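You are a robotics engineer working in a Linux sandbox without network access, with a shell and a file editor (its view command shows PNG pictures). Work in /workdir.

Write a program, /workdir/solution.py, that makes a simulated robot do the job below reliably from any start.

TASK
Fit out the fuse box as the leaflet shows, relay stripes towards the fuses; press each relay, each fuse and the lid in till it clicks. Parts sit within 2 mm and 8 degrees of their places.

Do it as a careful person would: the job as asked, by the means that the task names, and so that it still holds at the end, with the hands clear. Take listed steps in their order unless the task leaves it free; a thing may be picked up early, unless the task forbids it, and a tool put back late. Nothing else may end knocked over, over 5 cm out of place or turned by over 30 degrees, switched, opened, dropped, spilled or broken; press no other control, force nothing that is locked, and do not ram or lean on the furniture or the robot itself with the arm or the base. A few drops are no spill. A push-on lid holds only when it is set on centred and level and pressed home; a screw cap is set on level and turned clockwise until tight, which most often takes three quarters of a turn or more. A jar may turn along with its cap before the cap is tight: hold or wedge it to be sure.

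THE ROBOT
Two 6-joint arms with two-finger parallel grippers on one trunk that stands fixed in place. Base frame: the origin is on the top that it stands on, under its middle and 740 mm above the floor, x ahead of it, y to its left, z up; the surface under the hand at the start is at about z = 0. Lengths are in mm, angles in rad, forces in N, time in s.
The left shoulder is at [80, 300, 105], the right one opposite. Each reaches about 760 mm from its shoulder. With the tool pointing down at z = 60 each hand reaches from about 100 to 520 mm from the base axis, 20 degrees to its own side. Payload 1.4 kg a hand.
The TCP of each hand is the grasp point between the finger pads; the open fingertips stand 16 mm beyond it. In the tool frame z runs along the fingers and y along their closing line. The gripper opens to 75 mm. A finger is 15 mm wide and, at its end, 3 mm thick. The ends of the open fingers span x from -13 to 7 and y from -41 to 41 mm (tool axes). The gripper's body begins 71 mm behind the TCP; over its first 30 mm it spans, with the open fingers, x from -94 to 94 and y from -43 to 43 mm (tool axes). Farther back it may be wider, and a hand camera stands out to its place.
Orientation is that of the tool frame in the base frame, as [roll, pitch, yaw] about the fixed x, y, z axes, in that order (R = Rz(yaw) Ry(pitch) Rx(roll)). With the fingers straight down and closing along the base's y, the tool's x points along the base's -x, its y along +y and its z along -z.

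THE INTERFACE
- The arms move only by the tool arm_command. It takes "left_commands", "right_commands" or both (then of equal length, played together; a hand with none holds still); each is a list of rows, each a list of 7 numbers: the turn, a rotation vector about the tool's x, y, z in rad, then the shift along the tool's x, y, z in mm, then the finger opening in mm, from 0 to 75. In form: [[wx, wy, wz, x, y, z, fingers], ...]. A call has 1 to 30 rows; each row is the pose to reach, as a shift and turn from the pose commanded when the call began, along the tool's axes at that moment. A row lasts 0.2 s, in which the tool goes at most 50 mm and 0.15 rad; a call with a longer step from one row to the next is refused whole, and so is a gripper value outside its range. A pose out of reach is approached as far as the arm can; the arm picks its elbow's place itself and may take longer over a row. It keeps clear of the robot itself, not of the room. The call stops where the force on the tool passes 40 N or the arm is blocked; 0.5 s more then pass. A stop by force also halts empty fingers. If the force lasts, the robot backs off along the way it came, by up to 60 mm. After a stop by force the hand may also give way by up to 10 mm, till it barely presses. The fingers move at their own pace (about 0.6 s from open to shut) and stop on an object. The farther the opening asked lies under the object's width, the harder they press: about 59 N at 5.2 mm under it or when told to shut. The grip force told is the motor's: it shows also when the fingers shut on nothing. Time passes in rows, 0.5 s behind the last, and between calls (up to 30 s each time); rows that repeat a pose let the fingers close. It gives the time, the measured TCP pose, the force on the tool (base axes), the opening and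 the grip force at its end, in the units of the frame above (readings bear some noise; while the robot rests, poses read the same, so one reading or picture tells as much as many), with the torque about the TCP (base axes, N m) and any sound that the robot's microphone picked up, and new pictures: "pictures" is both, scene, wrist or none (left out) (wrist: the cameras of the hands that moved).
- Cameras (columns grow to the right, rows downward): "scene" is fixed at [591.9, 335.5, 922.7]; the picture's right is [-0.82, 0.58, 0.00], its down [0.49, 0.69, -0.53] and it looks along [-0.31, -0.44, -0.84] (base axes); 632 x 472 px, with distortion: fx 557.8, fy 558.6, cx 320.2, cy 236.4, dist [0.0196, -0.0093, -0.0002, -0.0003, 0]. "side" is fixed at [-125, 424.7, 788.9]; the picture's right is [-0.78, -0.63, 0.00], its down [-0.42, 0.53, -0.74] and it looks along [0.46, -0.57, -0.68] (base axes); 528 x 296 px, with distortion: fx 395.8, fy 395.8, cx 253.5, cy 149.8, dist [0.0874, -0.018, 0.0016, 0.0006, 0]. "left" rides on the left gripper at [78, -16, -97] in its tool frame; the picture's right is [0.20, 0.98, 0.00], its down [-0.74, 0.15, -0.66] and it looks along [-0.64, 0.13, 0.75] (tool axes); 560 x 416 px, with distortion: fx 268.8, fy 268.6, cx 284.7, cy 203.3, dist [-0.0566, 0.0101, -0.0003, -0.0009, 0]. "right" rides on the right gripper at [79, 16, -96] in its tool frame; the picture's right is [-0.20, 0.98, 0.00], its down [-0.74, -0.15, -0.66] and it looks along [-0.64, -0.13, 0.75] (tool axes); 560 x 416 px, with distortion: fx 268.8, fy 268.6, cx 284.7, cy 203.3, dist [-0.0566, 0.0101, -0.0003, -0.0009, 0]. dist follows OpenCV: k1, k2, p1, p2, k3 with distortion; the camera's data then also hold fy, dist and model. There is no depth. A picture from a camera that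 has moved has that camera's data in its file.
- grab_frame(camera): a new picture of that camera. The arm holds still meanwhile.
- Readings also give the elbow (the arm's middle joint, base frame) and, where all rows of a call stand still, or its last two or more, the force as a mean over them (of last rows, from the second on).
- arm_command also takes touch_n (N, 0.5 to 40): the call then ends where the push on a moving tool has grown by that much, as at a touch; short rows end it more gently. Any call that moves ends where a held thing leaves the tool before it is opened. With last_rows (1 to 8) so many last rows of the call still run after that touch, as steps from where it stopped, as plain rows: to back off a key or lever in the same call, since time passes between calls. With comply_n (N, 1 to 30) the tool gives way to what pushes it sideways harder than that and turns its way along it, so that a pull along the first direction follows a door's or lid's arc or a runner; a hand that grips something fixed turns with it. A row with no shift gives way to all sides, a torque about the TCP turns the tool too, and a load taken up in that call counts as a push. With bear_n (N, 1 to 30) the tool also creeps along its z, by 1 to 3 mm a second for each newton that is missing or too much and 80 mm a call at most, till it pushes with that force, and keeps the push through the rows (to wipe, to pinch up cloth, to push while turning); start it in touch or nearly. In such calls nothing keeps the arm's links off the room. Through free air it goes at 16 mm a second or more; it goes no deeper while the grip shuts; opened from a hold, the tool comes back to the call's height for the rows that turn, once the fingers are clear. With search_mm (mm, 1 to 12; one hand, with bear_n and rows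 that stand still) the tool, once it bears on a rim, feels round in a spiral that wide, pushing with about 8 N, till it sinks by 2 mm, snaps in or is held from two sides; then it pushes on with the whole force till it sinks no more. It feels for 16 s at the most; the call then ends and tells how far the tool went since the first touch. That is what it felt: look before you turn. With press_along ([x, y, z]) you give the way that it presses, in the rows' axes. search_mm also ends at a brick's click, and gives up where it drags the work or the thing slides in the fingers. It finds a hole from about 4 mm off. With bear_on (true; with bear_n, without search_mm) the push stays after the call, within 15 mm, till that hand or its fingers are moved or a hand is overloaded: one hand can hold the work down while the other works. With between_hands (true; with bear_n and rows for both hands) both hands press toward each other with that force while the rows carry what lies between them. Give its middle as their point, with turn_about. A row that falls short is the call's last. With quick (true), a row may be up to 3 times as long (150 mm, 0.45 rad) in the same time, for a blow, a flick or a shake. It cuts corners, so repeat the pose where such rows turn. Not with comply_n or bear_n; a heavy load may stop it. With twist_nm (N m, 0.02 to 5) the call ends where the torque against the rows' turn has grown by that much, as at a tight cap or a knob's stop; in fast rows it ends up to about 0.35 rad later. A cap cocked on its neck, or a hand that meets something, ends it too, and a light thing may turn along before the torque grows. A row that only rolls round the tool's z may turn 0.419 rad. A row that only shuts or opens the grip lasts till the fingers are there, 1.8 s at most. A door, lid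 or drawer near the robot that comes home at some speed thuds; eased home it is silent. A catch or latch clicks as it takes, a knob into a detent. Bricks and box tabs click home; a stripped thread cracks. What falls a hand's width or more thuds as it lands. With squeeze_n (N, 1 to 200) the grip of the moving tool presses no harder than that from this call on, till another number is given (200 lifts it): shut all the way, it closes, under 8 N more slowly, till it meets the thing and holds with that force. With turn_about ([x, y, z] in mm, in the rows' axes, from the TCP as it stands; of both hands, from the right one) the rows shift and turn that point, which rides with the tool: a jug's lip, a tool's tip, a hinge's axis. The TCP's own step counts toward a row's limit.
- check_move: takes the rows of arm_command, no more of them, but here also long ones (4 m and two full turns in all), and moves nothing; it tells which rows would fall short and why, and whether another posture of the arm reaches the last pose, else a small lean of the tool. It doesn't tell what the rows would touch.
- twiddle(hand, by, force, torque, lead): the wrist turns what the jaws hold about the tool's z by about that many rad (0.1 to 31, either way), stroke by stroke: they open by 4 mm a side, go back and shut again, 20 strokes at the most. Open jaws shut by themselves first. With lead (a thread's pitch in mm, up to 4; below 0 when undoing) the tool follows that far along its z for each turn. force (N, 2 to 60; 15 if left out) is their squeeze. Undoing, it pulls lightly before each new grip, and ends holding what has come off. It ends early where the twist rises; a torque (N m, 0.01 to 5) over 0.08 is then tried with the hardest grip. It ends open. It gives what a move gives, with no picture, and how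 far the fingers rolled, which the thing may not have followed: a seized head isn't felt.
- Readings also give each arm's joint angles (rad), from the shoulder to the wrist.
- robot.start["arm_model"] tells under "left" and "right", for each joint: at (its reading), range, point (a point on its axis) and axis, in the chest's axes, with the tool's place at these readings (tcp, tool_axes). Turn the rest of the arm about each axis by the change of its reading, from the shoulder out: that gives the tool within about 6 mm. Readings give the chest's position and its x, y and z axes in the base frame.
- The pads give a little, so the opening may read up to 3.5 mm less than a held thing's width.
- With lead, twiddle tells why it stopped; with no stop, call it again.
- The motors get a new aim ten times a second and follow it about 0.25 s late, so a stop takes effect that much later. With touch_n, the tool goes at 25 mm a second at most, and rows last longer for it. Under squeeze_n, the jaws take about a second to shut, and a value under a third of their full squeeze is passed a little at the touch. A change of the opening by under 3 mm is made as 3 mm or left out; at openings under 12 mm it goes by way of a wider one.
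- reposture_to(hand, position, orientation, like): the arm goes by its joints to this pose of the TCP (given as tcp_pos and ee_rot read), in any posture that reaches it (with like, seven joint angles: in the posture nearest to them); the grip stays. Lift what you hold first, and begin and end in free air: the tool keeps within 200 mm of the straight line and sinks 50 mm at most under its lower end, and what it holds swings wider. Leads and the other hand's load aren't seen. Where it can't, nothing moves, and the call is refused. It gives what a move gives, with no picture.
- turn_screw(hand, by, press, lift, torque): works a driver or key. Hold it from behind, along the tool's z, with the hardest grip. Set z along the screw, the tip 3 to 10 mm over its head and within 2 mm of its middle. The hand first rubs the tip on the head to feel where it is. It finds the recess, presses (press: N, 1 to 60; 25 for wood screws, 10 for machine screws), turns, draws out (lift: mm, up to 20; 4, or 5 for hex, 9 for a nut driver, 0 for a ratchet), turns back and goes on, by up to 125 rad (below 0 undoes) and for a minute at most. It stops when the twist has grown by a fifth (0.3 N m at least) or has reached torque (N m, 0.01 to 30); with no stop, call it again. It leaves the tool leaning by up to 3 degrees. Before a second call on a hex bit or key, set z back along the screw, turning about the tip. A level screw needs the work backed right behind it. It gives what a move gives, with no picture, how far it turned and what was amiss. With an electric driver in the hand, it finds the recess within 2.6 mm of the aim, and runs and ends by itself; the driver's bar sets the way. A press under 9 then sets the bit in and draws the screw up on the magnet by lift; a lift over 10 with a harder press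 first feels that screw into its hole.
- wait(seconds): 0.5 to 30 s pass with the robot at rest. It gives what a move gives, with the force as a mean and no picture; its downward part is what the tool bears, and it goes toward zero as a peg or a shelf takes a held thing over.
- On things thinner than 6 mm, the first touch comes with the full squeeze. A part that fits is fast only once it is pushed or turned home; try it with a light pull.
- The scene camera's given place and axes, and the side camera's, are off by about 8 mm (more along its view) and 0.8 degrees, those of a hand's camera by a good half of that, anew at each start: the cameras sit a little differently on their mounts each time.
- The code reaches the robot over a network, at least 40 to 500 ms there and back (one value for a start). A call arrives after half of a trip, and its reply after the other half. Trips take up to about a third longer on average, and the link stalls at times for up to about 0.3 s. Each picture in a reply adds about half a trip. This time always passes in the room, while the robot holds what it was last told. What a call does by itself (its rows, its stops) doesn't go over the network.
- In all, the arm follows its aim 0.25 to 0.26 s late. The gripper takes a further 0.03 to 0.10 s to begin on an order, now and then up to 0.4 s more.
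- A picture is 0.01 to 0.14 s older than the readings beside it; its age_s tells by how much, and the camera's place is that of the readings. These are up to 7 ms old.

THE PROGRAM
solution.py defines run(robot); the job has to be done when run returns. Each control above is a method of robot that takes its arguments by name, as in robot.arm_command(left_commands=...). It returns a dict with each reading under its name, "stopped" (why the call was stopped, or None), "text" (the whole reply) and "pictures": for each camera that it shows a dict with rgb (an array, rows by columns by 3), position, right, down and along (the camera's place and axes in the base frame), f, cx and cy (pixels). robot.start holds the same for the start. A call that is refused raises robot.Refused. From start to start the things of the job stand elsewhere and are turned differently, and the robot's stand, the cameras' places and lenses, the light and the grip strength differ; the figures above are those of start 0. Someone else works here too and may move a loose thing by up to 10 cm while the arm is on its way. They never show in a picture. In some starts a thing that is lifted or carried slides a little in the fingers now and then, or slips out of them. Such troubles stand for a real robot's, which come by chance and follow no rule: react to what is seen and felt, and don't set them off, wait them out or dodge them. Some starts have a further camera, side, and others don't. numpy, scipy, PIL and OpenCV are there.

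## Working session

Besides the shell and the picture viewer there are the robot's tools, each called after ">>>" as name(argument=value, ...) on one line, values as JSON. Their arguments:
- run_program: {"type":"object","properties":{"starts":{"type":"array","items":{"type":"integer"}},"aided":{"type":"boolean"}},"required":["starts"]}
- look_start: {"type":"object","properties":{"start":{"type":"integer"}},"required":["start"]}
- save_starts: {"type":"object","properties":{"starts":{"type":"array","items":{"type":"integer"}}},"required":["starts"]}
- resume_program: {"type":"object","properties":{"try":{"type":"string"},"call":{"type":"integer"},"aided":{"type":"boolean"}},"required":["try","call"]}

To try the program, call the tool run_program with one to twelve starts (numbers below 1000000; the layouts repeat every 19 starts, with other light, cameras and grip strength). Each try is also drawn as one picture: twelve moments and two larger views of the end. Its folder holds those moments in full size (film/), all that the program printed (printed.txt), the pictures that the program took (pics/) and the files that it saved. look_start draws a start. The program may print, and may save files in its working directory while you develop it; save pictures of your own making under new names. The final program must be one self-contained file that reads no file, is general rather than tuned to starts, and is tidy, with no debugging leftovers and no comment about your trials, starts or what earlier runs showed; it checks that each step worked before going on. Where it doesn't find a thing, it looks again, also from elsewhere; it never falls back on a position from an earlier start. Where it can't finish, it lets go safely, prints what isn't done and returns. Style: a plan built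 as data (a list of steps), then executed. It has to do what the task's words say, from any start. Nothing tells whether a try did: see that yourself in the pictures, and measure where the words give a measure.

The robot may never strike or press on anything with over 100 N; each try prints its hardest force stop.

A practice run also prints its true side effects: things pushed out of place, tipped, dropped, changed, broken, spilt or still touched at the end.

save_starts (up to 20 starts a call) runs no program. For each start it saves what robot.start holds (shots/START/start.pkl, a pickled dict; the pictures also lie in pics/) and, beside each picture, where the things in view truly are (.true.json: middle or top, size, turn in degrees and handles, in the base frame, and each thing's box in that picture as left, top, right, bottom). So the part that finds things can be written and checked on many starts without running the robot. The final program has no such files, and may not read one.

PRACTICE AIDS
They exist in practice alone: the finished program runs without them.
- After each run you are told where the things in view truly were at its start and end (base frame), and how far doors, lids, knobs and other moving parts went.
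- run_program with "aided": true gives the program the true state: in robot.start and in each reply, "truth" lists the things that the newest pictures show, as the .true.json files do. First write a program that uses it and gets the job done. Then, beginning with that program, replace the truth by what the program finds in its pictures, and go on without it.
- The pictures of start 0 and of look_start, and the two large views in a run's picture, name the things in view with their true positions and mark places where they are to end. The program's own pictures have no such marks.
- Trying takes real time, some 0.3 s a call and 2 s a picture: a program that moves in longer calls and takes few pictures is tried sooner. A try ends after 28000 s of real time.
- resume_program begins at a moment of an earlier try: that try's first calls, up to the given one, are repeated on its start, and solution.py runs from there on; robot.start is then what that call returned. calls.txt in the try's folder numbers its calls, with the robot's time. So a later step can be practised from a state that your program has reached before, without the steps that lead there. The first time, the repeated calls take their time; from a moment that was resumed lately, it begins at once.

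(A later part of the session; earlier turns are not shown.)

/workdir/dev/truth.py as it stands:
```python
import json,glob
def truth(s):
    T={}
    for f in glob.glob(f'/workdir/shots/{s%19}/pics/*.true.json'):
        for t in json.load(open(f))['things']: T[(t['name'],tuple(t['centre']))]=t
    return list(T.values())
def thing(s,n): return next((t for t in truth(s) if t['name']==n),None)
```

```bash
cd /workdir; cat src/i_bench.py src/d_arm.py; cat dev/wrap.py; cat dev/replay.py
```

```text
# ------------------------------------------------------- knowing the table

PARK = np.array([-0.5, -0.25, 1.25, 1.35, 1.57, 0])
LOOKS = {"right": [(310, -110), (330, -430), (490, -150), (120, -90)],
         "left": [(330, 110), (120, 110), (280, 350), (510, 300), (510, 90)]}
BLIND_SPOT = block(ROOM, [-200, 410, 0], [110, 900, 200])  # beside the left arm
UNSEEN = [block(ROOM, [170, -800, 0], [800, 800, 72]), block(ROOM, [0, -200, 0], [800, 200, 52])]


def within(T, x, y, low, high):
    """Which places lie in a rectangle that is given in the frame T."""
    local = place(inv(T), np.stack([x, y, 0 * x], -1))[..., :2]
    return ((local > low) & (local < high)).all(-1)


class Bench(Rig):
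    """The robot and what it knows of the things on its table."""

    def __init__(self, robot):
        super().__init__(robot)
        self.boxes, self.views = [], []  # the places that the box has had, and all views of its print
        self.holder = self.leaflet = self.lid = None
        self.parts = []  # the loose ones
        self.seated = []  # with their frames on the box
        self.surveyed = False
        self.upset = False  # whether there has been trouble in this step, so that a part may have fallen

    @property
    def box(self):
        return self.boxes[-1]

    def blocks(self, without=()):
        edge = 520 if self.holder is None else max(self.holder[1, 3] + 340, 450)
        blocks = [ROBOT[0], BLIND_SPOT, block(ROOM, [-200, edge, 0], [900, 1200, 160]), block(ROOM, [300, edge + 80, 0], [900, 1200, 300])]
        if not self.surveyed and "unknown" not in without:
            blocks += UNSEEN
        if self.leaflet is not None:
            blocks.append(block(self.leaflet @ turn(1, rad(20)), [-3, -216, -70], [200, 216, 286]))
        elif "unknown" not in without:
            blocks.append(block(shift(465) @ turn(1, rad(20)), [0, -900, -50], [300, 900, 900]))
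        return blocks + self.stands() + self.loose(without)

    def stands(self):
        """The blocks of the holder, and of the box with what is in it."""
        blocks = [] if self.holder is None else [block(self.holder, [-HOLDER[0], -HOLDER[1], 0], HOLDER)]
        if self.boxes:
            blocks += [block(self.box, [-x, -y, -BOX_HEIGHT], [x, y, z]) for x, y, z in ((135, 60, 0), (150, 68, -43))]
            blocks += [block(self.box, [-150, -15, -BOX_HEIGHT], [0, 15, -8])]
            blocks += [(self.box @ T, half) for part in self.seated for T, half in part.blocks()[:1 + (part.kind == "lid")]]
        return blocks

    def loose(self, without):
        return [b for thing in self.parts + [self.lid] if thing is not None and thing not in without for b in thing.blocks()]

    def floor(self, x, y, lid=False):
        """The height at which a loose part, or the lid, would rest; NaN where none is to be looked for."""
        heights = np.zeros_like(x)
        if self.holder is not None:
            heights[within(self.holder, x, y, -np.array(HOLDER[:2]), HOLDER[:2])] = HOLDER[2]
        heights[within(self.box, x, y, [-158, -68], [150, 68])] = np.nan
        heights[within(self.box, x, y, [-130, -55], [130, 55])] = BOX_HEIGHT if self.upset else np.nan
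        for part in self.seated:
            half = SHAPES[part.kind].half[:2] + 7
            heights[within(self.box @ part.T, x, y, -half, half)] = np.nan
        if self.leaflet is not None:
            heights[within(self.leaflet, x, y, [-8, -218], [400, 218])] = np.nan
        if self.lid is not None and not lid:
            heights[within(self.lid.T, x, y, [-66, -141], [66, 141])] = np.nan
        heights[(x < 104) & (abs(y) > 192) | (np.hypot(x, y) < 66)] = np.nan
        heights[(np.hypot(x - 60, abs(y) - 300) > 660) | (y < -570) & (not lid)] = np.nan
        return heights

    def park(self, arm):
        if abs(arm.q - PARK).max() > 0.08:
            self.travel(arm, arm.links(PARK)[-1], 25)

    def usable(self, picture, box):
        """Which points of the print neither the robot nor a part hides."""
        bodies = [(box @ T, half) for part in self.seated for T, half in part.blocks()[:1]]
        bodies += [(arm.tool @ T, half) for arm in self.arms if arm.load is not None
                   for T, half in arm.load.blocks()[:1 + (arm.load.kind != "lid")]]
        return copy.copy(picture).screen(bodies, 0.6).sees(PRINT_POINTS, box)

    def view_box(self, arm, picture, play):
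        """Learns from a picture where the box is and how the arm errs; tells whether it showed the print."""
        count = 0
        if self.boxes:
            box, count, sharpness = seek_print(picture, self.box, self.usable(picture, self.box), play)
        if not count or count < max(0.6 * self.usable(picture, box).sum(), 60):
            box, count, sharpness = find_box(picture, functools.partial(self.usable, picture))
        if not count:
            return False
        if not self.boxes or np.linalg.norm(place(box, PRINT_POINTS) - place(self.box, PRINT_POINTS), axis=1).max() > play:
            self.boxes.append(planar(*box[:2, 3], yaw_of(box), BOX_HEIGHT))
        self.views.append(dict(arm=arm.name, q=arm.q, lag=arm.lag, seen=inv(picture.pose) @ box,
                               place=len(self.boxes) - 1, weight=view_weight(arm.tool, box, sharpness)))
        self.boxes = calibrate(self.arms, self.boxes, self.views)
        return True

    def find_box(self, arm):
        """Looks for the box where it was, then all over the table."""
        places = [self.box[:2, 3]] * 2 if self.boxes else []
        postures = []
        for x, y in places + LOOKS["right"] + LOOKS["left"][:2] + [(230, -230), (400, -20)]:
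            try:
                self.face(arm, (x, y, 30), (260, 300), 35, postures[:1] if len(places) and len(postures) == 1 else ())
            except Trouble:
                continue
            postures.append(arm.q)
            if self.view_box(arm, self.picture(arm), 8 if self.surveyed else 64):
                return
        raise Trouble("the box is not to be seen")

    def calibrate(self, arm):
        """Views the print of the box from postures that differ as much as they can; gives the pictures."""
        if not self.boxes:
            self.find_box(arm)
        pictures, good = [], 0
        while good < 7:
            if len(pictures) == 12:
                raise Trouble("too few views of the box")
            self.face(arm, self.box[:3, 3], (200, 260), 45 if good < 2 else 35, [picture.q for picture in pictures])
            pictures.append(self.picture(arm))
            good += self.view_box(arm, pictures[-1], 64 if good < 3 else 24)
        return pictures

    def look_around(self, arm, pictures):
        """Adds to the pictures what the arm can see of the table; the left one keeps to its side."""
        chart, fresh = Chart(*TABLE, 10), pictures
        x, y = chart.x, chart.y
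        reach = (np.hypot(x - 80, y - 200) < 550) & (y < 440) | (np.hypot(x - 220, y + 290) < 250)
        bare = (x > 25) & (np.hypot(x, y) > 75) & ((x > 115) | (abs(y) < 190))
        blind = np.float32(reach & bare & ((y > 0) | (arm is self.right)))
        blind *= np.random.default_rng(self.routes).uniform(0.7, 1, x.shape)
        self.park(self.other(arm))
        for _ in range(14):
            for _, _, worth in chart.views(fresh, 10):
                blind *= ramp(cv2.erode(worth, np.ones((3, 3))), 0.25, 0.06)
            wants, fresh = blur(blind, 4) * (blind > 0.3), []
            if wants.max() < 0.03:
                break
            target = np.array([x.flat[wants.argmax()], y.flat[wants.argmax()], 0])
            try:
                self.face(arm, target, (250, 300, 350), 25)
                fresh.append(self.picture(arm))
            except Trouble:
                blind[np.hypot(x - target[0], y - target[1]) < 45] = 0
            blind[np.hypot(x - target[0], y - target[1]) < 25] = 0
            pictures += fresh

    def survey(self):
        """Calibrates both arms on the box and finds all things."""
        self.boxes, self.views, pictures = [], [], []
        for arm in self.arms:
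            self.fit_camera(arm)
        for arm in (self.right, self.left):
            self.park(self.other(arm))
            pictures += self.calibrate(arm)
        for arm in self.arms:
            self.look_around(arm, pictures)
        for picture in pictures:
            picture.pose = picture.arm.links(picture.q)[-1] @ picture.arm.mount
        arms = {arm.name: arm for arm in self.arms}
        misses = [gap(arms[view["arm"]].links(view["q"])[-1] @ arms[view["arm"]].mount @ view["seen"], self.boxes[view["place"]])[0]
                  for view in self.views]
        if np.sort(misses)[-2] > 4:
            raise Trouble("the views of the box disagree")
        self.take_stock(pictures)

    def fit_camera(self, arm):
        """Finds how the camera sits on the hand."""
        self.grip(arm, OPEN)
        fits = [fit_mount([self.picture(arm)], MOUNTS[arm.name], OPEN)]
        for x, y in LOOKS[arm.name]:
            if fits[-1][1] > 0.55:
                break
            self.park(self.other(arm))
            self.face(arm, (x, y, 0), (300, 340), 35)
            fits.append(fit_mount([self.picture(arm)], MOUNTS[arm.name], OPEN))
        arm.mount = max(fits, key=lambda fit: fit[1])[0]

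    def look_again(self):
        """Finds all things anew, from other places than before."""
        self.surveyed, pictures = False, []
        for arm in self.arms:
            self.look_around(arm, pictures)
        self.surveyed = True
        self.find_box(self.right)
        self.take_stock(pictures)

    def take_stock(self, pictures):
        """Finds the things in pictures of the whole table."""
        self.leaflet, self.holder, self.lid, self.parts = find_leaflet(pictures), find_holder(pictures), None, []
        if not any(part.kind == "lid" for part in self.seated):
            self.lid = find_lid(pictures, self.floor)
        wanted = self.wanted()
        for part in self.loose_parts(pictures, Chart(*TABLE, 2)):
            if wanted[part.colour] > 0 or part.fit > 0.55:
                wanted[part.colour] -= 1
                self.parts.append(part)
        self.surveyed = True

    def wanted(self):
        """How many parts of each colour aren't in the box yet."""
        return collections.Counter(FUSES + RELAYS) - collections.Counter(part.colour for part in self.seated)

    def loose_parts(self, pictures, chart):
        """The parts that the pictures show on a chart, the surest first."""
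        kept = []
        for part in sorted(find_parts(pictures, chart, self.floor, list(self.wanted()), self.upset), key=lambda each: -each.fit):
            if part.T[2, 2] > 0.7 and abs(part.T[2, 3] - HOLDER[2]) < 5:
                slots = place(self.holder, [(x, y, HOLDER[2]) for x, y, _, _ in SLOTS[part.kind]])
                if np.linalg.norm(slots - part.T[:3, 3], axis=1).min() > 8:
                    continue
            if part.fit > 0.3 and all(np.linalg.norm(part.middle - other.middle) > 20 for other in kept):
                kept.append(part)
        return kept

    def inspect(self, part):
        """Looks closely at a part and its neighbours; gives the part as it is found, or None."""
        postures = []
        for arm in (self.left, self.left, self.right):
            try:
                self.park(self.other(arm))
                self.face(arm, part.middle, (170, 200, 240), 20, postures if arm is self.left else ())
            except Trouble:
                continue
            postures.append(arm.q)
            found = [new for new in self.loose_parts([self.picture(arm).screen(self.stands(), -1.5)], Chart(part.middle, 140, 2)) if new.fit > 0.45]
            self.parts = found + [old for old in self.parts if all(np.linalg.norm(new.middle - old.middle) > 20 for new in found)]
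            alike = [new for new in found if new.colour == part.colour]
            same = [new for new in alike if np.linalg.norm(new.middle - part.middle) < 20]
            if same:
                return same[0]
            if alike and len(postures) > 1:
                break
        self.parts = [old for old in self.parts if old is not part]
        return None

    def inspect_lid(self):
        """Looks closely at the lid where it was; failing that, all over the table."""
        arm, postures = self.right, []
        for look in range(4):
            if self.lid is None or look == 2:
                self.look_again()
            if self.lid is None:
                break
            try:
                self.face(arm, self.lid.middle, (200, 240), 20, postures[-1:])
            except Trouble:
                continue
            postures.append(arm.q)
            picture = self.picture(arm)
            guesses = [lid.T[:3, 3] for lid in (self.lid, find_lid([picture], self.floor)) if lid is not None]
            T, share = max((locate(picture, "lid", "black", near, ["sunk"]) for near in guesses), key=lambda fit: fit[1])
            if share > 0.45:
                self.lid = Thing("black", T)
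                return
        raise Trouble("the lid is not to be seen")

    def pick_out(self, colour):
        """A loose part of this colour that has just been seen from close by."""
        def ease(part):
            return max([grip.score + 3 * grip.ready for grip in choose_grips(self, part, self.arms)], default=-9) + 10 * min(part.fit, 0.6)

        for search in range(3):
            for _ in range(4):
                own = [part for part in self.parts if part.colour == colour]
                part = self.inspect(max(own, key=ease)) if own else None
                if part is not None:
                    return part
            if search < 2:
                self.upset = self.upset or search > 0
                self.look_again()
        raise Trouble(f"no {colour} {KINDS[colour]} is to be seen")


# -------------------------------------------------------------------- an arm

SAG = rad([0.055, 0.04, 0.39, 0.3])  # of joints 2 to 5, for each unit of their load
PLAY = rad(0.11)  # of the first joint, to either side
# An arm's errors: joint offsets, the tool's turn and shift on the wrist, sag, the base's tilt and shift.
ERROR_SPREAD = np.r_[rad([0.5, 0.35, 0.6, 2.5, 2.5, 2.5, 0.3, 0.3, 0.3]), [0.4, 0.4, 0.6],
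                     rad([0.015, 0.05, 0.06, 0.15, 0.2, 0.2]), [1.0] * 3]
REST = np.array([0, 0.45, 1.33, 1.4, math.pi / 2, 0])  # the posture in which the TCP reads true
STIFFNESS = 1000 * np.array([80, 80, 80, 10, 10, 10])  # of the joints, in N mm for a rad
TREMOR = rad([0.2, 0.2, 0.2, 0.3, 0.3, 0.3])  # a to and fro that frees the joints from their friction
OPEN = 75.0


def bend(q, lag, errors):
    """How far the joints truly are from their readings: offsets, sag under load and play."""
    pitch = q[..., 1:4].sum(-1)
    wrist = np.sin(pitch) * (0.9 + 0.7 * np.sin(q[..., 4]))
    elbow = 5 * np.sin(q[..., 1] + q[..., 2] - FORE_BEND) + wrist
    loads = np.stack([8 * np.sin(q[..., 1]) + elbow, elbow, wrist, -np.cos(q[..., 4]) * np.cos(pitch)], -1)
< truncated lines 299-334 >
...y[self.name + "_joint angles"], 2)])
        self.opening = reply[self.name + "_opening"]
        self.force = np.array(reply[self.name + "_wrist_force"])

    def passed(self, path):
        for q in path:
            if self.q is not None:
                self.lag = np.clip(self.lag - (q[0] - self.q[0]), -PLAY, PLAY)
            self.q = q

    def links(self, q):
        *links, tool = chain(self.side, q + bend(q, self.lag, self.errors))
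        return [self.base @ T for T in (*links, tool @ self.flange)]

    @property
    def tool(self):
        return self.links(self.q)[-1]

    def joints(self, T):
        """The readings at which the tool is truly at the frame(s) T."""
        true = inverse(self.side, inv(self.base) @ T @ inv(self.flange))
        lag = np.clip(self.lag - (true[..., 0] - self.errors[0] - self.lag - self.q[0]), -PLAY, PLAY)
        return true - bend(true - bend(true, lag, self.errors), lag, self.errors)

    def slack(self, T):
        q = self.joints(T)
        return np.minimum(slack(q), slack(q + self.errors[:6]) + 0.03)

    def over(self, T, height):
        """The frame T raised, and leaned about the pads as far as the joints need that."""
        lean, way = grid(rad(np.arange(0, 16, 2.5)), rad(np.arange(0, 360, 30)))
        leans = turn(2, way) @ turn(1, lean) @ turn(2, -way)
        frames = shift(*spot(T, PAD) + [0, 0, height]) @ leans @ shift(*-spot(T, PAD)) @ T
        return frames[np.argmax(np.minimum(self.slack(frames), 0.07) - 0.1 * lean)]

    def pressing(self, T, point, force):
        """The joint angles to ask for, so that the tool stays at T while a point of it bears down with a force."""
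        q = self.joints(T)
        levers = (spot(forward(self.side, q + 1e-4 * np.eye(6)), point) - spot(forward(self.side, q), point)) / 1e-4
        return q - force * levers[:, 2] / STIFFNESS

    def rows(self, path):
        """Rows for arm_command that lead through the given joint angles."""
        rows = [np.zeros(6)]
        for step in inv(self.reading if self.aim is None else self.aim) @ forward(self.side, path):
            row = six(step)
            if np.linalg.norm(row[:3] - rows[-1][:3]) > math.pi:  # past half a turn
                row[:3] *= 1 - 2 * math.pi / np.linalg.norm(row[:3])
            rows.append(row)
        return [[*row.tolist(), float(self.jaws)] for row in rows[1:]]


def calibrate(arms, boxes, views):
    """Fits the arms' errors and the places the box has had to all views of its print."""
    count = 2 * len(ERROR_SPREAD)
    groups = [(k, arm, [view for view in views if view["arm"] == arm.name]) for k, arm in enumerate(arms)]
    groups = [(k, arm, {key: np.array([view[key] for view in own]) for key in own[0]}) for k, arm, own in groups if own]

    def unpack(x):
        moves = x[count:].reshape(-1, 3) * [30, 30, 0.2]
        return x[:count].reshape(2, -1) * ERROR_SPREAD, np.array(boxes) @ planar(*moves.T)

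    def misses(x):
        errors, places = unpack(x)
        out = [x * 0.7]
        for k, arm, own in groups:
            base, flange = fittings(arm.side, errors[k])
            tools = base @ forward(arm.side, own["q"] + bend(own["q"], own["lag"], errors[k])) @ flange
            miss = inv(tools @ arm.mount @ own["seen"]) @ places[own["place"]]
            miss = np.c_[Rotation.from_matrix(miss[:, :3, :3]).as_rotvec(), miss[:, :3, 3]]
            out.append((own["weight"] @ miss[..., None]).ravel())
        return np.concatenate(out)

    start = np.r_[np.ravel([arm.errors / ERROR_SPREAD for arm in arms]), np.zeros(3 * len(boxes))]
    errors, places = unpack(least_squares(misses, start, loss="soft_l1", f_scale=2, max_nfev=12).x)
    for arm, own in zip(arms, errors):
        arm.set_errors(own)
    return list(places)


def view_weight(tool, box, sharpness):
    """Whitens a view's miss, in the box's frame: the picture's own blur plus the arm's scatter."""
    T = inv(box) @ tool
    carry = np.kron(np.eye(2), T[:3, :3])
    carry[3:, :3] = np.cross(T[:3, 3], T[:3, :3].T).T
    scatter = carry @ np.diag(np.r_[rad([0.15] * 3), [0.4] * 3] ** 2) @ carry.T
    return np.linalg.cholesky(inv(inv(sharpness + 1e-3 * np.eye(6)) + scatter)).T
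"""Runs the built program with logging, overlays and resumable states (dev only)."""
import os, sys, time, pickle, traceback, functools, json, re
import numpy as np, cv2
import lib
from lib import *
np.set_printoptions(precision=1, suppress=True, linewidth=200)
class Tape:
    def __init__(s,robot,n=0,keep=True):
        s.robot=robot; s.start=robot.start; s.Refused=robot.Refused; s.n=n; s.f=open('tape.pkl','wb'); s.truth=robot.start.get('truth'); s.t=robot.start['time']; s.last=robot.start; s.keep=keep
    def __getattr__(s,name):
        def call(**kw):
            s.n+=1
            r=getattr(s.robot,name)(**kw); s.last=r; s.t=r.get('time',s.t)
            pickle.dump((s.n,name,kw,{k:v for k,v in r.items() if k!='pictures'}),s.f); s.f.flush()
            if r.get('truth'): s.truth=r['truth']
            if r.get('stopped') or r.get('heard'): log('   !!',name,'stopped:',r.get('stopped'),'heard:',r.get('heard'))
            for k in r:
                if 'out of reach' in k: log('   !!',k,r[k])
            if name=='check_move' and 'short' in r['text']: log('   !! check',r['text'][-130:])
            return r
        return call
G=dict(drops={},step=0,stack=[],depth=0,tape=None,f=None,job=None)
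def log(*a):
    t=G['tape']; print('%4d %6.1f %s'%(t.n,t.t,'  '*G['depth']),*a,file=G['f'],flush=True)
lib.log=log
def d6(T):
    x=six(T); return np.r_[np.degrees(x[:3]),x[3:]]
def show(v):
    if isinstance(v,Arm): return v.name
    if isinstance(v,Thing): return '<%s %s z%s fit%.2f>'%(v.colour,v.middle,np.round(v.T[:3,2],1),v.fit)
    if isinstance(v,Grip): return '<grip %s w%.0f o%.0f ready%d s%.1f>'%(v.arm.name,v.width,v.opening,v.ready,v.score)+('' if v.way is None else str(v.way))
    if isinstance(v,Picture): return 'pic'
    if isinstance(v,np.ndarray): return str(d6(v)) if v.shape==(4,4) else str(v) if v.size<10 else 'arr'
    if isinstance(v,(list,tuple)): return '('+' '.join(map(show,v))+')' if len(v)<7 else 'list%d'%len(v)
    if isinstance(v,float): return '%.2f'%v
    return str(v)[:60]
def traced(name,f):
    @functools.wraps(f)
    def g(s,*a,**k):
        log(name,*map(show,a)); G['depth']+=1; G['stack'].append(name); G['sends']=0
        try:
            r=f(s,*a,**k)
            if r is not None: log('->',show(r))
            return r
        except Trouble as e:
            if not getattr(e,'told',0): log('TROUBLE',e); e.told=1
            raise
        finally: G['depth']-=1; G['stack'].pop()
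    return g
def draw(p,kind,T,size=150,z=2,before=None):
    c=p.pixels([[0,0,8]],T)[0]; im=cv2.resize(cv2.getRectSubPix(p.rgb,(size,size),tuple(map(float,c))),None,fx=z,fy=z,interpolation=cv2.INTER_CUBIC)
    f=lambda u:tuple(((u-c+size/2)*z-.5).round().astype(int))
    for F,col in ((before,(0,255,255)),(T,(255,0,255))):
        if F is None: continue
        at,n,sh=SHAPES[kind].outline(p,F)
        for u in at[(sh>0)]: cv2.circle(im,f(u),1 if F is T else 0,col,-1)
    return im
def keep(tag,im,text=''):
    cv2.putText(im,'%d %s %s'%(G['tape'].n,tag,text),(2,12),0,.42,(255,255,0),1)
    cv2.imwrite('o/%04d_%s.jpg'%(G['tape'].n,tag),im[...,::-1],[1,92])
def true_near(colour,point):
    T=[t for t in (G['tape'].truth or []) if colour in t['name'] or (colour=='black' and 'lid' in t['name'])]
    if not T: return ''
    t=min(T,key=lambda t:np.linalg.norm(np.array(t['centre'])-point)); return 'true %s %s'%(t['name'],np.array(t['centre']))
def patch():
    held,offered,picture,follow=lib.locate_held,lib.locate_offered,Rig.picture,Job.follow
    def locate_held(p,thing,tool,play=0):
        T,s=held(p,thing,tool); pads=shift(*PAD)
        log('held',thing.colour,'moved',d6(inv(pads)@T@inv(thing.T)@pads),'share %.2f'%s,'at',spot(tool@T,SHAPES[thing.kind].middle),true_near(thing.colour,tool[:3,3]))
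        keep('held%d'%play,draw(p,thing.kind,tool@T,before=tool@thing.T),'%.2f'%s); dump('held',(p,thing.colour,thing.T,tool)); return T,s
    def locate_offered(p,thing,T0):
        T,s=offered(p,thing,T0); log('offered moved',d6(inv(T0)@T),'share %.2f'%s,(lambda F: 'NO STRIPE' if F is None else d6(inv(T)@F))(find_stripe(p,T)) if thing.kind=='relay' else '')
        keep('offer',draw(p,thing.kind,T,before=T0),'%.2f'%s); dump('offer',(p,thing.colour,T0)); return T,s
    def pic(s,arm):
        p=picture(s,arm); G['pic']=p; return p
    def fol(s,arm,thing):
        T0=thing.T
        try: follow(s,arm,thing)
        finally:
            log('follow moved',d6(inv(T0)@thing.T),show(thing),true_near(thing.colour,thing.middle)); keep('follow',draw(G['pic'],thing.kind,thing.T,before=T0)); dump('follow',(G['pic'],thing.colour,T0))
    send,sight,insert=Rig.send,Job.sight,Job.insert
    def snd(s,arm,path,*aa,**k):
        want=G['drops'].get(G['step'])
        if want and arm.load is not None and arm.jaws==0 and len(path)>2 and G['stack'][-1:]==[want[0]]:
            G['sends']+=1
            if G['sends']==want[1]:
                del G['drops'][G['step']]; n=max(1,int(len(path)*want[2])); send(s,arm,path[:n])
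                log('!! INJECTED DROP',want,arm.name,arm.load.colour,spot(arm.tool@arm.load.T,SHAPES[arm.load.kind].middle))
                arm.jaws=arm.opening+12; send(s,arm,path[n-1:n]); arm.jaws=0; send(s,arm,np.tile(path[n-1],(3,1))); arm.aim=None
                return 'the held thing left the tool'
        r=send(s,arm,path,*aa,**k)
        if G.get('seat') is not None and arm.load is not None:
            S=inv(G['seat']); a=d6(S@arm.tool@arm.load.T)
            log('at',a[3:],'deg',a[:3],'F',arm.force)
        return r
    def sgt(s,arm,socket):
        G['seat']=None; G['seat']=r=sight(s,arm,socket); dump('sight',(G['pic'],s.box,socket,arm.load.colour,arm.load.T,arm.tool)); return r
    feel=Job.feel
    def fl(s,arm,socket):
        old=G['seat']; G['seat']=r=feel(s,arm,socket); log('felt',(inv(r)@arm.tool@arm.load.T)[:3,3],'mouth moved',(inv(old)@r)[:3,3]); return r
    Job.feel=fl
    lp=Job.loose_parts
    def loose(s,pictures,chart):
        r=lp(s,pictures,chart); dump('loose',(pictures,chart.corner,[(p.colour,p.T,p.fit) for p in r],s.holder,s.box,G['tape'].truth)); return r
    Job.loose_parts=loose
    def ins(s,arm,socket):
        try: return insert(s,arm,socket)
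        finally: G['seat']=None
    Rig.send,Job.sight,Job.insert=snd,sgt,ins
    lib.locate_held,lib.locate_offered,Rig.picture,Job.follow=locate_held,locate_offered,pic,fol
    for name in TRACE:
        if hasattr(Job,name): setattr(Job,name,traced(name,getattr(Job,name)))
TRACE='face survey fit_camera calibrate view_box find_box look_around look_again take_stock inspect inspect_lid pick_out shut nudge pick lay_down fetch in_the_way offer hand_over hover insert peck let_go fit close withdraw recover park'.split()
def bare(p):
    q=copy.copy(p); q.__dict__={k:v for k,v in p.__dict__.items() if k not in('free','raw_tones','tones','wood','arm')}; q.hand=getattr(getattr(p,'arm',None),'name',None); return q
def dump(tag,data):
    pickle.dump(tuple(bare(x) if isinstance(x,Picture) else [bare(y) for y in x] if isinstance(x,list) and x and isinstance(x[0],Picture) else x for x in data),open('d/%04d_%s.pkl'%(G['tape'].n,tag),'wb'))
lib.dump=dump
def key(r): return '/workdir/states/%.2f_%.1f_%.1f.pkl'%(r['time'],r['left_tcp_pos'][0],r['right_tcp_pos'][1])
def save(job,k):
    t=job.robot
    if 'time' not in t.last: job.note(t.wait(seconds=0.5))
    job.robot=None
    pickle.dump((k,t.n,job),open(key(t.last),'wb')); pickle.dump((k,t.n,job),open('d/%04d_state%d.pkl'%(t.n,k),'wb')); job.robot=t
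def main(robot,until=99,tries=None,only=None,drops=0):
    rnd=np.random.default_rng(int(np.asarray(robot.start['pictures']['scene']['rgb']).sum())) if drops else None
    for k in (rnd.choice(np.arange(1,13),drops,replace=False) if drops else ()):
        G['drops'][int(k)]=[('pick',1,rnd.uniform(.5,1)),('offer',1,rnd.uniform(.2,1)),('hover',1,rnd.uniform(.1,1)),('hover',2,rnd.uniform(0,.3))][rnd.choice(4,p=[.25,.3,.3,.15])]
    os.makedirs('o',exist_ok=True); os.makedirs('d',exist_ok=True); G['f']=open('log.txt','w'); patch()
    if robot.start['time']>0:
        k0,n,job=pickle.load(open(key(robot.start),'rb')); G['tape']=job.robot=Tape(robot,n); job.note(robot.start)
        job.__dict__.setdefault('clicked',False); job.upset=False
        for p in job.parts+[job.lid]+job.seated:
            if p is not None: p.__dict__.setdefault('striped',p.kind!='relay')
        for part in job.seated: part.T=min(SOCKETS[part.kind],key=lambda S:gap(S,part.T)[0]) if part.kind!='lid' else part.T
    else:
        k0=0; G['tape']=Tape(robot); job=Job(G['tape'])
    if tries: lib.TRIES=tries
    try:
        for k,(name,step,arguments) in list(enumerate(PLAN))[k0:until]:
            if only and k and k not in only: continue
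            if k: save(job,k)
            log('=== STEP',k,name); G['step']=k
            if not attempt(job,name,getattr(Job,step.__name__),arguments): print('GAVE UP at',k,name,'call',G['tape'].n); attempt(job,'letting go',Job.withdraw,()); break
            if k==0:
                for p in job.parts+[job.lid]: log('part',show(p))
        else:
            k+=1; save(job,k); print('reached',k,'call',G['tape'].n,'t %.0f cpu %.0f'%(G['tape'].t,time.process_time()))
    except Exception:
        print(traceback.format_exc()[-1500:])
"""Pictures of a run, rebuilt from its tape and states."""
import sys,pickle,glob,json
sys.path.insert(0,'/workdir/dev')
from wrap import *
class Run:
    def __init__(s,name):
        s.R=glob.glob('/workdir/runs/'+name+'*')[0]+'/'; s.tape={}
        with open(s.R+'tape.pkl','rb') as f:
            while True:
                try: r=pickle.load(f)
                except EOFError: break
                s.tape[r[0]]=r
        fs=sorted(glob.glob(s.R+'pics/*png'),key=lambda f:int(f.split('/')[-1].split('_')[0])); fs=[f for f in fs if '/000_' not in f]
        s.pics=dict(zip([c for c in s.tape if s.tape[c][1]=='grab_frame'],fs))
        s.log=open(s.R+'log.txt').read().splitlines()
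    def job(s,call):
        f=[f for f in sorted(glob.glob(s.R+'d/*state*.pkl')) if int(f.split('/')[-1][:4])<=call][-1]
        k,n,job=pickle.load(open(f,'rb')); job.robot=s; job.upset=False
        for c in range(n+1,call+1):
            if 'left_tcp_pos' in s.tape[c][3]: job.note(s.tape[c][3])
        return job
    def grab_frame(s,camera):
        f=s.pics[s.call]; d=json.load(open(f[:-3]+'json')); d['rgb']=cv2.imread(f)[...,::-1].copy(); return {'pictures':{camera:d}}
    def picture(s,call,job=None):
        job=job or s.job(call); s.call=call; arm=getattr(job,s.tape[call][2]['camera']); arm.casts=arm.casts[:22]
        return job,job.picture(arm)
    def truth(s,call):
        return next(s.tape[c][3]['truth'] for c in range(call,0,-1) if s.tape[c][3].get('truth'))
```

```bash
cd /workdir; cat dev/lg.sh; grep -n "STEP\|TROUBLE\|!!" runs/034_start43/log.txt | head -60; cat runs/034_start43/printed.txt | head -20
```

```text
#!/bin/bash
# lg.sh run [from] [to]: the log without the dull lines
cat /workdir/runs/$1*/log.txt | awk -v a=${2:-0} -v b=${3:-99999} '$1>=a && $1<=b' | grep -v -E ' (park|face) (left|right)| pick_out | fetch | fit ' | sed -E 's/ +/ /g'
1:   0    0.0  === STEP 0 find the things
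67:  62  122.9        TROUBLE no place to look from
70:  65  126.1        TROUBLE no place to look from
80:  81  157.3        TROUBLE no place to look from
84:  87  169.7        TROUBLE no place to look from
86:  87  169.7        TROUBLE no place to look from
102:  90  195.0  === STEP 1 relay 1, grey
115: 100  213.9        TROUBLE the grey relay is no longer where it was
156: 142  299.9           !! right hand out of reach, approached as far as the arm can row 1 (row 1: the arm would meet the robot's body; short by 6.0 mm and 0.0 rad)
158: 142  299.9        TROUBLE the hand met something at the socket
197: 189  389.3           !! right hand out of reach, approached as far as the arm can row 19 (row 19: the arm would meet the robot's body; short by 3.0 mm and 0.0 rad)
199: 189  389.3        TROUBLE the hand met something at the socket
203: 191  391.7      TROUBLE no free way
252: 250  533.2        TROUBLE no free way
relay 1, grey: the grey relay is no longer where it was
relay 1, grey: the hand met something at the socket
relay 1, grey: the hand met something at the socket
relay 1, grey: no free way
relay 1, grey: no free way
GAVE UP at 1 relay 1, grey call 250
```

```bash
cd /workdir; cat dev/t_grips.py; cat src/a_geo.py | sed -n 1,145p
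```

```text
import sys,pickle,glob; sys.path.insert(0,'/workdir/dev')
from lib import *
import truth,json,time
np.set_printoptions(precision=0,suppress=True,linewidth=200)
class R: 
    start=None
def world(s):
    R.start=pickle.load(open(f'/workdir/shots/{s}/start.pkl','rb')); job=Job(R); job.surveyed=True
    for a in job.arms: a.q=PARK.copy()
    T=truth.truth(s); b=truth.thing(s,'fuse box'); job.boxes=[planar(*b['centre'][:2],rad(b['yaw']),50)]
    h=truth.thing(s,'fuse and relay board'); job.holder=planar(*h['centre'][:2],rad(h['yaw']+90)) if h else HOLD[s]
    l=truth.thing(s,'clear lid'); job.lid=Thing('black',planar(*l['centre'][:2],rad(l['yaw']+90),57))
    # the leaflet from the scene picture
    st=R.start['pictures']; pics=[Picture(st[k]) for k in st if k in('scene','side')]
    job.leaflet=LEAF.get(s)
    for t in T:
        c,k=(t['name'].split()+[''])[:2]
        if k not in('fuse','relay') or t['name'].count(' ')>1: continue
        C=np.array(t['centre'],float)
        if t['tilt']<20: F=planar(*C[:2],rad(t['yaw']-90*0),20)
        else:
            F=planar(*C[:2],rad(t['yaw']))@rests(k)['flat']; F=shift(*(C-spot(F,[0,0,(BODY[k][2]-PINS[k])/2]))*[1,1,0])@F
        if t['tilt']<20 and k=='fuse': F=planar(*C[:2],rad(t['yaw']),20)
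        job.parts.append(Thing(c,F))
    return job
LEAF={};HOLD={}
for f in sorted(glob.glob('/workdir/runs/03*/d/*state1.pkl')):
    LEAF[int(f.split('/')[-3].split('start')[1])%19]=(j:=pickle.load(open(f,'rb'))[2]).leaflet; HOLD[int(f.split('/')[-3].split('start')[1])%19]=j.holder
if __name__=='__main__':
  for s in range(19):
    job=world(s); out=[]
    if s not in LEAF: job.leaflet=planar(526,job.box[1,3]-25,0)
    for p in job.parts:
        g=choose_grips(job,p,job.arms)
        if not g or g[0].score<1.5:
            c=time.process_time(); N=choose_nudges(job,p); c=time.process_time()-c; after=''
            if N:
                T=p.T; p.T=shift(*NUDGE*N[0].way)@T; h=choose_grips(job,p,job.arms); p.T=T; after='%s way %s clear %.1f -> %.1f'%(N[0].arm.name,N[0].way[:2]*10,N[0].score,h[0].score if h else -9)
            out.append('\n      %s %s %s n%d s%.1f | %d %s cpu %.1f'%(p.colour,p.middle,g[0].arm.name if g else '',len(g),g[0].score if g else -9,len(N),after,c))
    print(s,len(job.parts),*out)
"""Fits out the fuse and relay box as its leaflet shows.

Both arms first calibrate themselves on the print of the box. Each part is then
laid flat, taken from above by the left hand, passed to the right hand, which
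holds it from its head, and pressed into its socket. The lid goes on last.
Lengths are in mm, angles in rad unless a name says otherwise.
"""
import collections
import copy
import functools
import itertools
import math
import re

import cv2
import numpy as np
from scipy.optimize import least_squares
from scipy.sparse.csgraph import dijkstra
from scipy.spatial import ConvexHull
from scipy.spatial.transform import Rotation

rad = np.radians


# ------------------------------------------------------------------ frames

def turn(axis, angle):
    """Rotation(s) about the x (0), y (1) or z (2) axis, as 4x4 frames."""
    angle = np.asarray(angle, float)
    T = np.tile(np.eye(4), angle.shape + (1, 1))
    i, j = (axis + 1) % 3, (axis + 2) % 3
    T[..., i, i] = T[..., j, j] = np.cos(angle)
    T[..., j, i] = np.sin(angle)
    T[..., i, j] = -T[..., j, i]
    return T


def shift(x=0.0, y=0.0, z=0.0):
    x, y, z = np.broadcast_arrays(x, y, z)
    T = np.tile(np.eye(4), x.shape + (1, 1))
    T[..., 0, 3], T[..., 1, 3], T[..., 2, 3] = x, y, z
    return T


def planar(x, y, yaw, z=0.0):
    return shift(x, y, z) @ turn(2, yaw)


def frame(six):
    """Frame from a rotation vector and a shift."""
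    T = shift(*six[3:6])
    T[:3, :3] = cv2.Rodrigues(np.array(six[:3], float))[0]
    return T


def six(T):
    return np.r_[Rotation.from_matrix(T[:3, :3]).as_rotvec(), T[:3, 3]]


def inv(T):
    return np.linalg.inv(T)


def place(T, points):
    """Points (n, 3) as seen from outside the frame(s) T."""
    return np.asarray(points, float) @ np.swapaxes(T[..., :3, :3], -1, -2) + T[..., None, :3, 3]


def spot(T, point):
    return T[..., :3, :3] @ np.asarray(point, float) + T[..., :3, 3]


def yaw_of(T):
    return math.atan2(T[1, 0], T[0, 0])


def gap(A, B):
    """Distance and angle between two frames."""
    d = six(inv(A) @ B)
    return np.linalg.norm(d[3:]), np.linalg.norm(d[:3])


def blend(A, B, count):
    """Frames on the straight way from A (left out) to B."""
    w = six(inv(A) @ B)[:3]
    out = []
    for t in np.arange(1, count + 1) / count:
        T = A @ frame(np.r_[w * t, 0, 0, 0])
        T[:3, 3] = A[:3, 3] + t * (B[:3, 3] - A[:3, 3])
        out.append(T)
    return np.array(out)


def grid(*axes):
    """All combinations of the given values, one array for each axis."""
    return [a.ravel() for a in np.meshgrid(*axes, indexing="ij")]


CORNERS = np.stack(grid(*[[-1, 1]] * 3), -1)  # of a cube
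DOWN = turn(1, math.pi)  # tool pointing down, closing along y


# -------------------------------------------------------------- kinematics

UPPER, FORE, FORE_BEND, WRIST, HAND, CRANK = 264.0, 252.24, 0.2402, 74.0, 166.3, 44.0
JOINT_LOW = np.array([-2.583, -1.535, 0.5, -1.535, 0.035, -2.059])
JOINT_HIGH = np.array([3.019, 2.059, 3.0, 1.535, 3.106, 2.059])


def chain(side, q):
    """Shoulder, elbow, both wrist joints and the tool; side is -1 (left) or 1."""
    q = np.moveaxis(np.asarray(q, float), -1, 0)
    shoulder = planar(60, -300 * side, side * q[0], 105) @ shift(20)
    elbow = shoulder @ turn(1, q[1]) @ shift(z=UPPER)
    pitch = elbow @ turn(1, q[2] - FORE_BEND) @ shift(z=FORE)
    swing = pitch @ turn(1, q[3] + FORE_BEND - math.pi) @ shift(z=-WRIST)
    tool = swing @ turn(0, side * (math.pi / 2 - q[4])) @ turn(2, -side * q[5]) @ DOWN @ shift(CRANK, 0, HAND)
    return shoulder, elbow, pitch, swing, tool


def forward(side, q):
    return chain(side, q)[-1]


def inverse(side, T):
    """Joint angles for the tool frame(s) T, NaN out of reach."""
    w = spot(T, [-CRANK, 0, -HAND]) - [60, -300 * side, 105]
    azimuth = np.arctan2(w[..., 1], w[..., 0])
    M = turn(2, -azimuth) @ T @ DOWN
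    swing = -np.arcsin(np.clip(M[..., 1, 2], -1, 1))
    pitch = np.arctan2(M[..., 0, 2], M[..., 2, 2]) + math.pi
    roll = np.arctan2(M[..., 1, 0], M[..., 1, 1])
    r = np.hypot(w[..., 0], w[..., 1]) - 20 - WRIST * np.sin(pitch)
    z = w[..., 2] - WRIST * np.cos(pitch)
    c = (r * r + z * z - UPPER ** 2 - FORE ** 2) / (2 * UPPER * FORE)
    bend = np.arccos(np.where(abs(c) <= 1, c, np.nan))
    shoulder = np.arctan2(r, z) - np.arctan2(FORE * np.sin(bend), UPPER + FORE * c)
    elbow = bend + FORE_BEND
    return np.stack([side * azimuth, shoulder, elbow, pitch - shoulder - elbow,
                     math.pi / 2 - side * swing, -side * roll], -1)


def slack(q):
    """How far joint angles are from their nearest limit."""
    return np.nan_to_num(np.minimum(q - JOINT_LOW, JOINT_HIGH - q).min(-1), nan=-9.0)
```

```bash
cd /workdir; dev/lg.sh 034_start43 90 260 | cut -c1-190 | head -150; grep -l "robot's body" runs/03*/log.txt
```

```text
 90 195.0 === STEP 1 relay 1, grey
 90 195.0 inspect <grey [248.7 226.8 14. ] z[-0.2 1. 0. ] fit0.60>
 95 204.2 -> <grey [248.7 228.5 14. ] z[-0.2 1. -0. ] fit0.79>
 95 204.2 -> <grey [248.7 228.5 14. ] z[-0.2 1. -0. ] fit0.79>
 97 207.0 pick <grey [248.7 228.5 14. ] z[-0.2 1. -0. ] fit0.79> <grip left w28 o42 ready1 s5.0>
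 100 213.9 follow moved [-0. 0. -0. 0. 0. 0.] <grey [248.7 228.5 14. ] z[-0.2 1. -0. ] fit0.79> true grey relay [296. 213. 14.]
 100 213.9 TROUBLE the grey relay is no longer where it was
 100 213.9 recover
 100 213.9 inspect <grey [248.7 228.5 14. ] z[-0.2 1. -0. ] fit0.79>
 106 229.5 inspect <grey [296.4 218.3 14. ] z[-0.2 1. -0. ] fit0.45>
 109 233.5 -> <grey [294.8 220.6 14. ] z[-0.2 1. 0. ] fit0.47>
 109 233.5 -> <grey [294.8 220.6 14. ] z[-0.2 1. 0. ] fit0.47>
 110 233.5 pick <grey [294.8 220.6 14. ] z[-0.2 1. 0. ] fit0.47> <grip left w28 o42 ready1 s6.4>
 113 241.4 follow moved [ 1. -0. -0. 0. 0.6 -0.7] <grey [295.4 220. 14. ] z[-0.2 1. 0. ] fit0.47> true grey relay [296. 213. 14.]
 115 249.3 shut left <grey [295.4 220. 14. ] z[-0.2 1. 0. ] fit0.47> [-59.4 -75. -59.4 298.3 207.3 14. ] 28.00
 118 252.1 held grey moved [ 0. 0. -0. 2.9 -0. 1.9] share 0.42 at [293.9 222.2 66.6] true grey relay [295. 213. 63.]
 118 252.1 hand_over [ 0. 0. 0. -93. 30. 0.]
 118 252.1 offer [ 0. 0. 0. -93. 30. 0.]
 121 258.3 held grey moved [ 0. -0. -0. 0.1 -0.1 0. ] share 0.42 at [318. -40.7 81. ] true grey relay [324. -42. 75.]
 125 266.5 offered moved [-0. -0. 0. 3.6 1.9 -3.7] share 0.71 [-0. 0. 0. -0.1 -0.2 0.3]
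 125 266.5 -> ([119.3 119.3 -15.7 0. 3.6 28.5] [ 70.5 -20.4 -123. 331.3 -43.3 71. ])
 126 270.9 shut right <grey [ 8.3 -0.2 9.7] z[ 1. -0. -0.2] fit1.00> [ 70.5 -20.4 -123. 331.3 -43.3 71. ] 28.00
 132 278.8 held grey moved [0. 0. 0. 0.3 0.1 0.3] share 0.65 at [320.6 -44.5 77.5] true grey relay [324. -43. 74.]
 132 278.8 insert right [ 0. 0. 0. -93. 30. 0.]
 132 278.8 hover right [ 0. 0. 0. -93. 30. 0.]
 136 288.8 held grey moved [ 0. 0. -0. -0.1 0.1 -0.1] share 0.50 at [ 171.1 -291.7 122.8] true grey relay [ 174. -295. 116.]
 137 292.8 at [-0.2 0.4 7.6] deg [0.1 0. 0.1] F [-0.5 -0.3 -0.4]
 138 292.8 held grey moved [ 0. 0. -0. 0.3 0.1 0.2] share 0.68 at [ 168.6 -291.5 81. ] true grey relay [ 171. -294. 75.]
 138 292.8 -> [ 0.1 0.2 80.9 169.6 -291.5 60.5]
 138 292.8 peck right [ 0.1 0.2 80.9 169.6 -291.5 60.5] [2.2 2.2]
 139 294.3 at [1.5 2.7 3.2] deg [ 0.2 -0. -0.3] F [ 0.3 -0.1 0.5]
 140 298.9 at [ 1.7 2.3 -1.8] deg [0. 0.2 0.4] F [0.6 0.8 2.6]
 141 298.9 held grey moved [ 0. 0. -0. 0.3 0.2 0.2] share 0.26 at [ 167.5 -289.3 71.4] true grey relay [ 170. -292. 66.]
 141 298.9 felt [1.9 3.7 0. ] mouth moved [-0.2 -1.5 -1.8]
 141 298.9 peck right [ 0.3 0.6 80.9 171. -292. 58.7] [0. 0.]
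 142 299.9 !! right hand out of reach, approached as far as the arm can row 1 (row 1: the arm would meet the robot's body; short by 6.0 mm and 0.0 rad)
 142 299.9 at [1.9 3.7 0. ] deg [-0.4 0. 0.4] F [-0.5 0.8 3.3]
 142 299.9 TROUBLE the hand met something at the socket
 142 299.9 recover
 144 302.3 lay_down right
 150 315.9 inspect <grey [214.9 298.2 14. ] z[ 0.5 -0.9 0. ] fit1.00>
 155 326.0 -> <grey [215.8 296.5 14. ] z[ 0.3 -1. -0. ] fit0.58>
 155 326.0 -> <grey [215.8 296.5 14. ] z[ 0.3 -1. -0. ] fit0.58>
 157 328.2 pick <grey [215.8 296.5 14. ] z[ 0.3 -1. -0. ] fit0.58> <grip left w28 o42 ready1 s6.5>
 160 336.5 follow moved [ 0.4 0. -0. 0. 0.7 2.5] <grey [215.9 294. 14. ] z[ 0.3 -1. -0. ] fit0.58> true grey relay [214. 299. 14.]
 162 344.3 shut left <grey [215.9 294. 14. ] z[ 0.3 -1. -0. ] fit0.58> [ 80.7 -61.1 80.7 212.4 306.5 14. ] 28.00
 165 347.1 held grey moved [ 0. -0. 0. -0.5 0.1 -0.3] share 0.78 at [214.9 294.1 69.5] true grey relay [213. 299. 69.]
 165 347.1 hand_over [ 0. 0. 0. -93. 30. 0.]
 165 347.1 offer [ 0. 0. 0. -93. 30. 0.]
 168 351.2 held grey moved [ 0. -0. 0. 0. -0.1 0. ] share 0.89 at [398.6 44.8 80.5] true grey relay [402. 50. 78.]
 172 356.8 offered moved [-0. 0. -0. 0.5 1. -1.6] share 0.85 [-0. -0. -0. -1. -0. 0.3]
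 172 356.8 -> ([119.3 119.3 -15.7 0. 3.6 28.5] [ 17. -61.1 71.7 404.9 54.9 72.4])
 173 361.2 shut right <grey [ 6.2 -0. 7.5] z[1. 0. 0.] fit1.00> [ 17. -61.1 71.7 404.9 54.9 72.4] 28.00
 179 368.1 held grey moved [-0. 0. -0. -0.1 0.1 -0.1] share 0.46 at [398.3 46.3 79.6] true grey relay [402. 50. 78.]
 179 368.1 insert right [ 0. 0. 0. -93. 30. 0.]
 179 368.1 hover right [ 0. 0. 0. -93. 30. 0.]
 182 373.6 held grey moved [ 0. -0. -0. 0.7 -0.1 0.5] share 0.51 at [ 169.4 -292. 119.2] true grey relay [ 173. -294. 113.]
 183 377.4 at [-0.2 0.6 7.7] deg [0.2 0.1 0.2] F [-0.1 0.7 -1.7]
 184 377.4 held grey moved [-0. -0. -0. -0.4 0.5 -0.3] share 0.60 at [ 169.2 -291.6 81.8] true grey relay [ 172. -294. 75.]
 184 377.4 -> [ 0.1 0.2 80.9 169.7 -291.3 60.8]
 184 377.4 peck right [ 0.1 0.2 80.9 169.7 -291.3 60.8] [2.2 2.2]
 185 378.9 at [2. 2.7 3.2] deg [ 0.3 -0.2 -0.2] F [0.5 0.4 0.2]
 186 383.5 at [2.6 2.8 0.7] deg [-0.1 -0.2 0.2] F [ 0.7 -1.1 5.5]
 187 383.5 held grey moved [-0. 0. -0. 0. -0.1 0. ] share 0.41 at [ 167.4 -288.4 74.5] true grey relay [ 170. -291. 69.]
 187 383.5 felt [2.7 1.1 0. ] mouth moved [-0.1 1.8 0.7]
 187 383.5 peck right [ 0.2 0.6 80.9 168. -291.2 61.5] [0. 0.]
 188 384.9 at [-0.9 1.3 2. ] deg [ 0.1 -0.1 -0.6] F [-0.4 -0.3 -1.8]
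 189 389.3 !! right hand out of reach, approached as far as the arm can row 19 (row 19: the arm would meet the robot's body; short by 3.0 mm and 0.0 rad)
 189 389.3 at [-0.1 0.8 0.1] deg [-0.1 -0.2 -0. ] F [-0.1 0.5 1.8]
 189 389.3 TROUBLE the hand met something at the socket
 189 389.3 recover
 191 391.7 lay_down right
 191 391.7 TROUBLE no free way
 191 391.7 recover
 193 396.9 lay_down right
 198 408.4 inspect <grey [215.9 298.3 14. ] z[ 0.5 -0.9 0. ] fit1.00>
 210 444.1 inspect <grey [339.3 126.2 33. ] z[ 0. -0. 1.] fit0.81>
 214 456.1 -> <grey [336.6 119.8 33. ] z[-0. 0. 1.] fit0.57>
 214 456.1 -> <grey [336.6 119.8 33. ] z[-0. 0. 1.] fit0.57>
 215 461.0 pick <grey [336.6 119.8 33. ] z[-0. 0. 1.] fit0.57> <grip left w28 o42 ready0 s6.9>
 217 466.1 follow moved [ 0. 0. -0. -4.3 0.6 0. ] <grey [337.2 124.1 33. ] z[-0. 0. 1.] fit0.57> true grey relay [337. 122. 28.]
 219 473.7 shut left <grey [337.2 124.1 33. ] z[-0. 0. 1.] fit0.57> [ 0. -0. -90.1 337.2 124.1 20. ] 28.00
 222 476.5 held grey moved [-0. -0. -0. -0. -0.2 -0. ] share 0.72 at [336.2 124.9 86.1] true grey relay [335. 123. 81.]
 222 476.5 lay_down left
 226 487.4 inspect <grey [440.6 261.8 14. ] z[-0. 1. 0.] fit1.00>
 228 489.8 -> <grey [440.5 262.2 14. ] z[ 0. 1. -0.] fit0.67>
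 228 489.8 -> <grey [440.5 262.2 14. ] z[ 0. 1. -0.] fit0.67>
 229 492.4 pick <grey [440.5 262.2 14. ] z[ 0. 1. -0.] fit0.67> <grip left w28 o42 ready1 s6.0>
 231 497.4 follow moved [-0.1 0. -0. -0. -0.6 -0.6] <grey [439.9 261.7 14. ] z[0. 1. 0.] fit0.67> true grey relay [440. 256. 14.]
 233 505.2 shut left <grey [439.9 261.7 14. ] z[0. 1. 0.] fit0.67> [-69.9 -68.9 -69.9 439.7 248.7 14. ] 28.00
 236 508.0 held grey moved [-0. -0. 0. 0.6 0. 0.4] share 0.69 at [438.4 262.1 66.8] true grey relay [438. 256. 67.]
 236 508.0 hand_over [ 0. 0. 0. -93. 30. 0.]
 236 508.0 offer [ 0. 0. 0. -93. 30. 0.]
 239 514.9 held grey moved [ 0. -0. -0. -0. -0. -0.] share 0.71 at [282.7 -39.7 102.7] true grey relay [288. -37. 100.]
 243 521.7 offered moved [-0. -0. 0. -0.7 2. -2.8] share 0.86 [-0. 0. -0. 0.9 -0.4 0.4]
 243 521.7 -> ([119.3 119.3 -15.7 0. 3.6 28.5] [ 73. -2.4 -113.1 295.7 -35.5 95.4])
 244 526.1 shut right <grey [ 6.7 -0. 8.3] z[1. 0. 0.] fit1.00> [ 73. -2.4 -113.1 295.7 -35.5 95.4] 28.00
 250 533.2 held grey moved [-0. 0. 0. -0.7 0.2 -0.5] share 0.79 at [284.6 -39.9 102. ] true grey relay [287. -38. 100.]
 250 533.2 insert right [ 0. 0. 0. -93. 30. 0.]
 250 533.2 hover right [ 0. 0. 0. -93. 30. 0.]
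 250 533.2 TROUBLE no free way
 250 533.2 withdraw
 250 533.2 recover
 250 533.2 lay_down right
runs/033_start32/log.txt
runs/033_start34/log.txt
runs/034_start40/log.txt
runs/034_start43/log.txt
```

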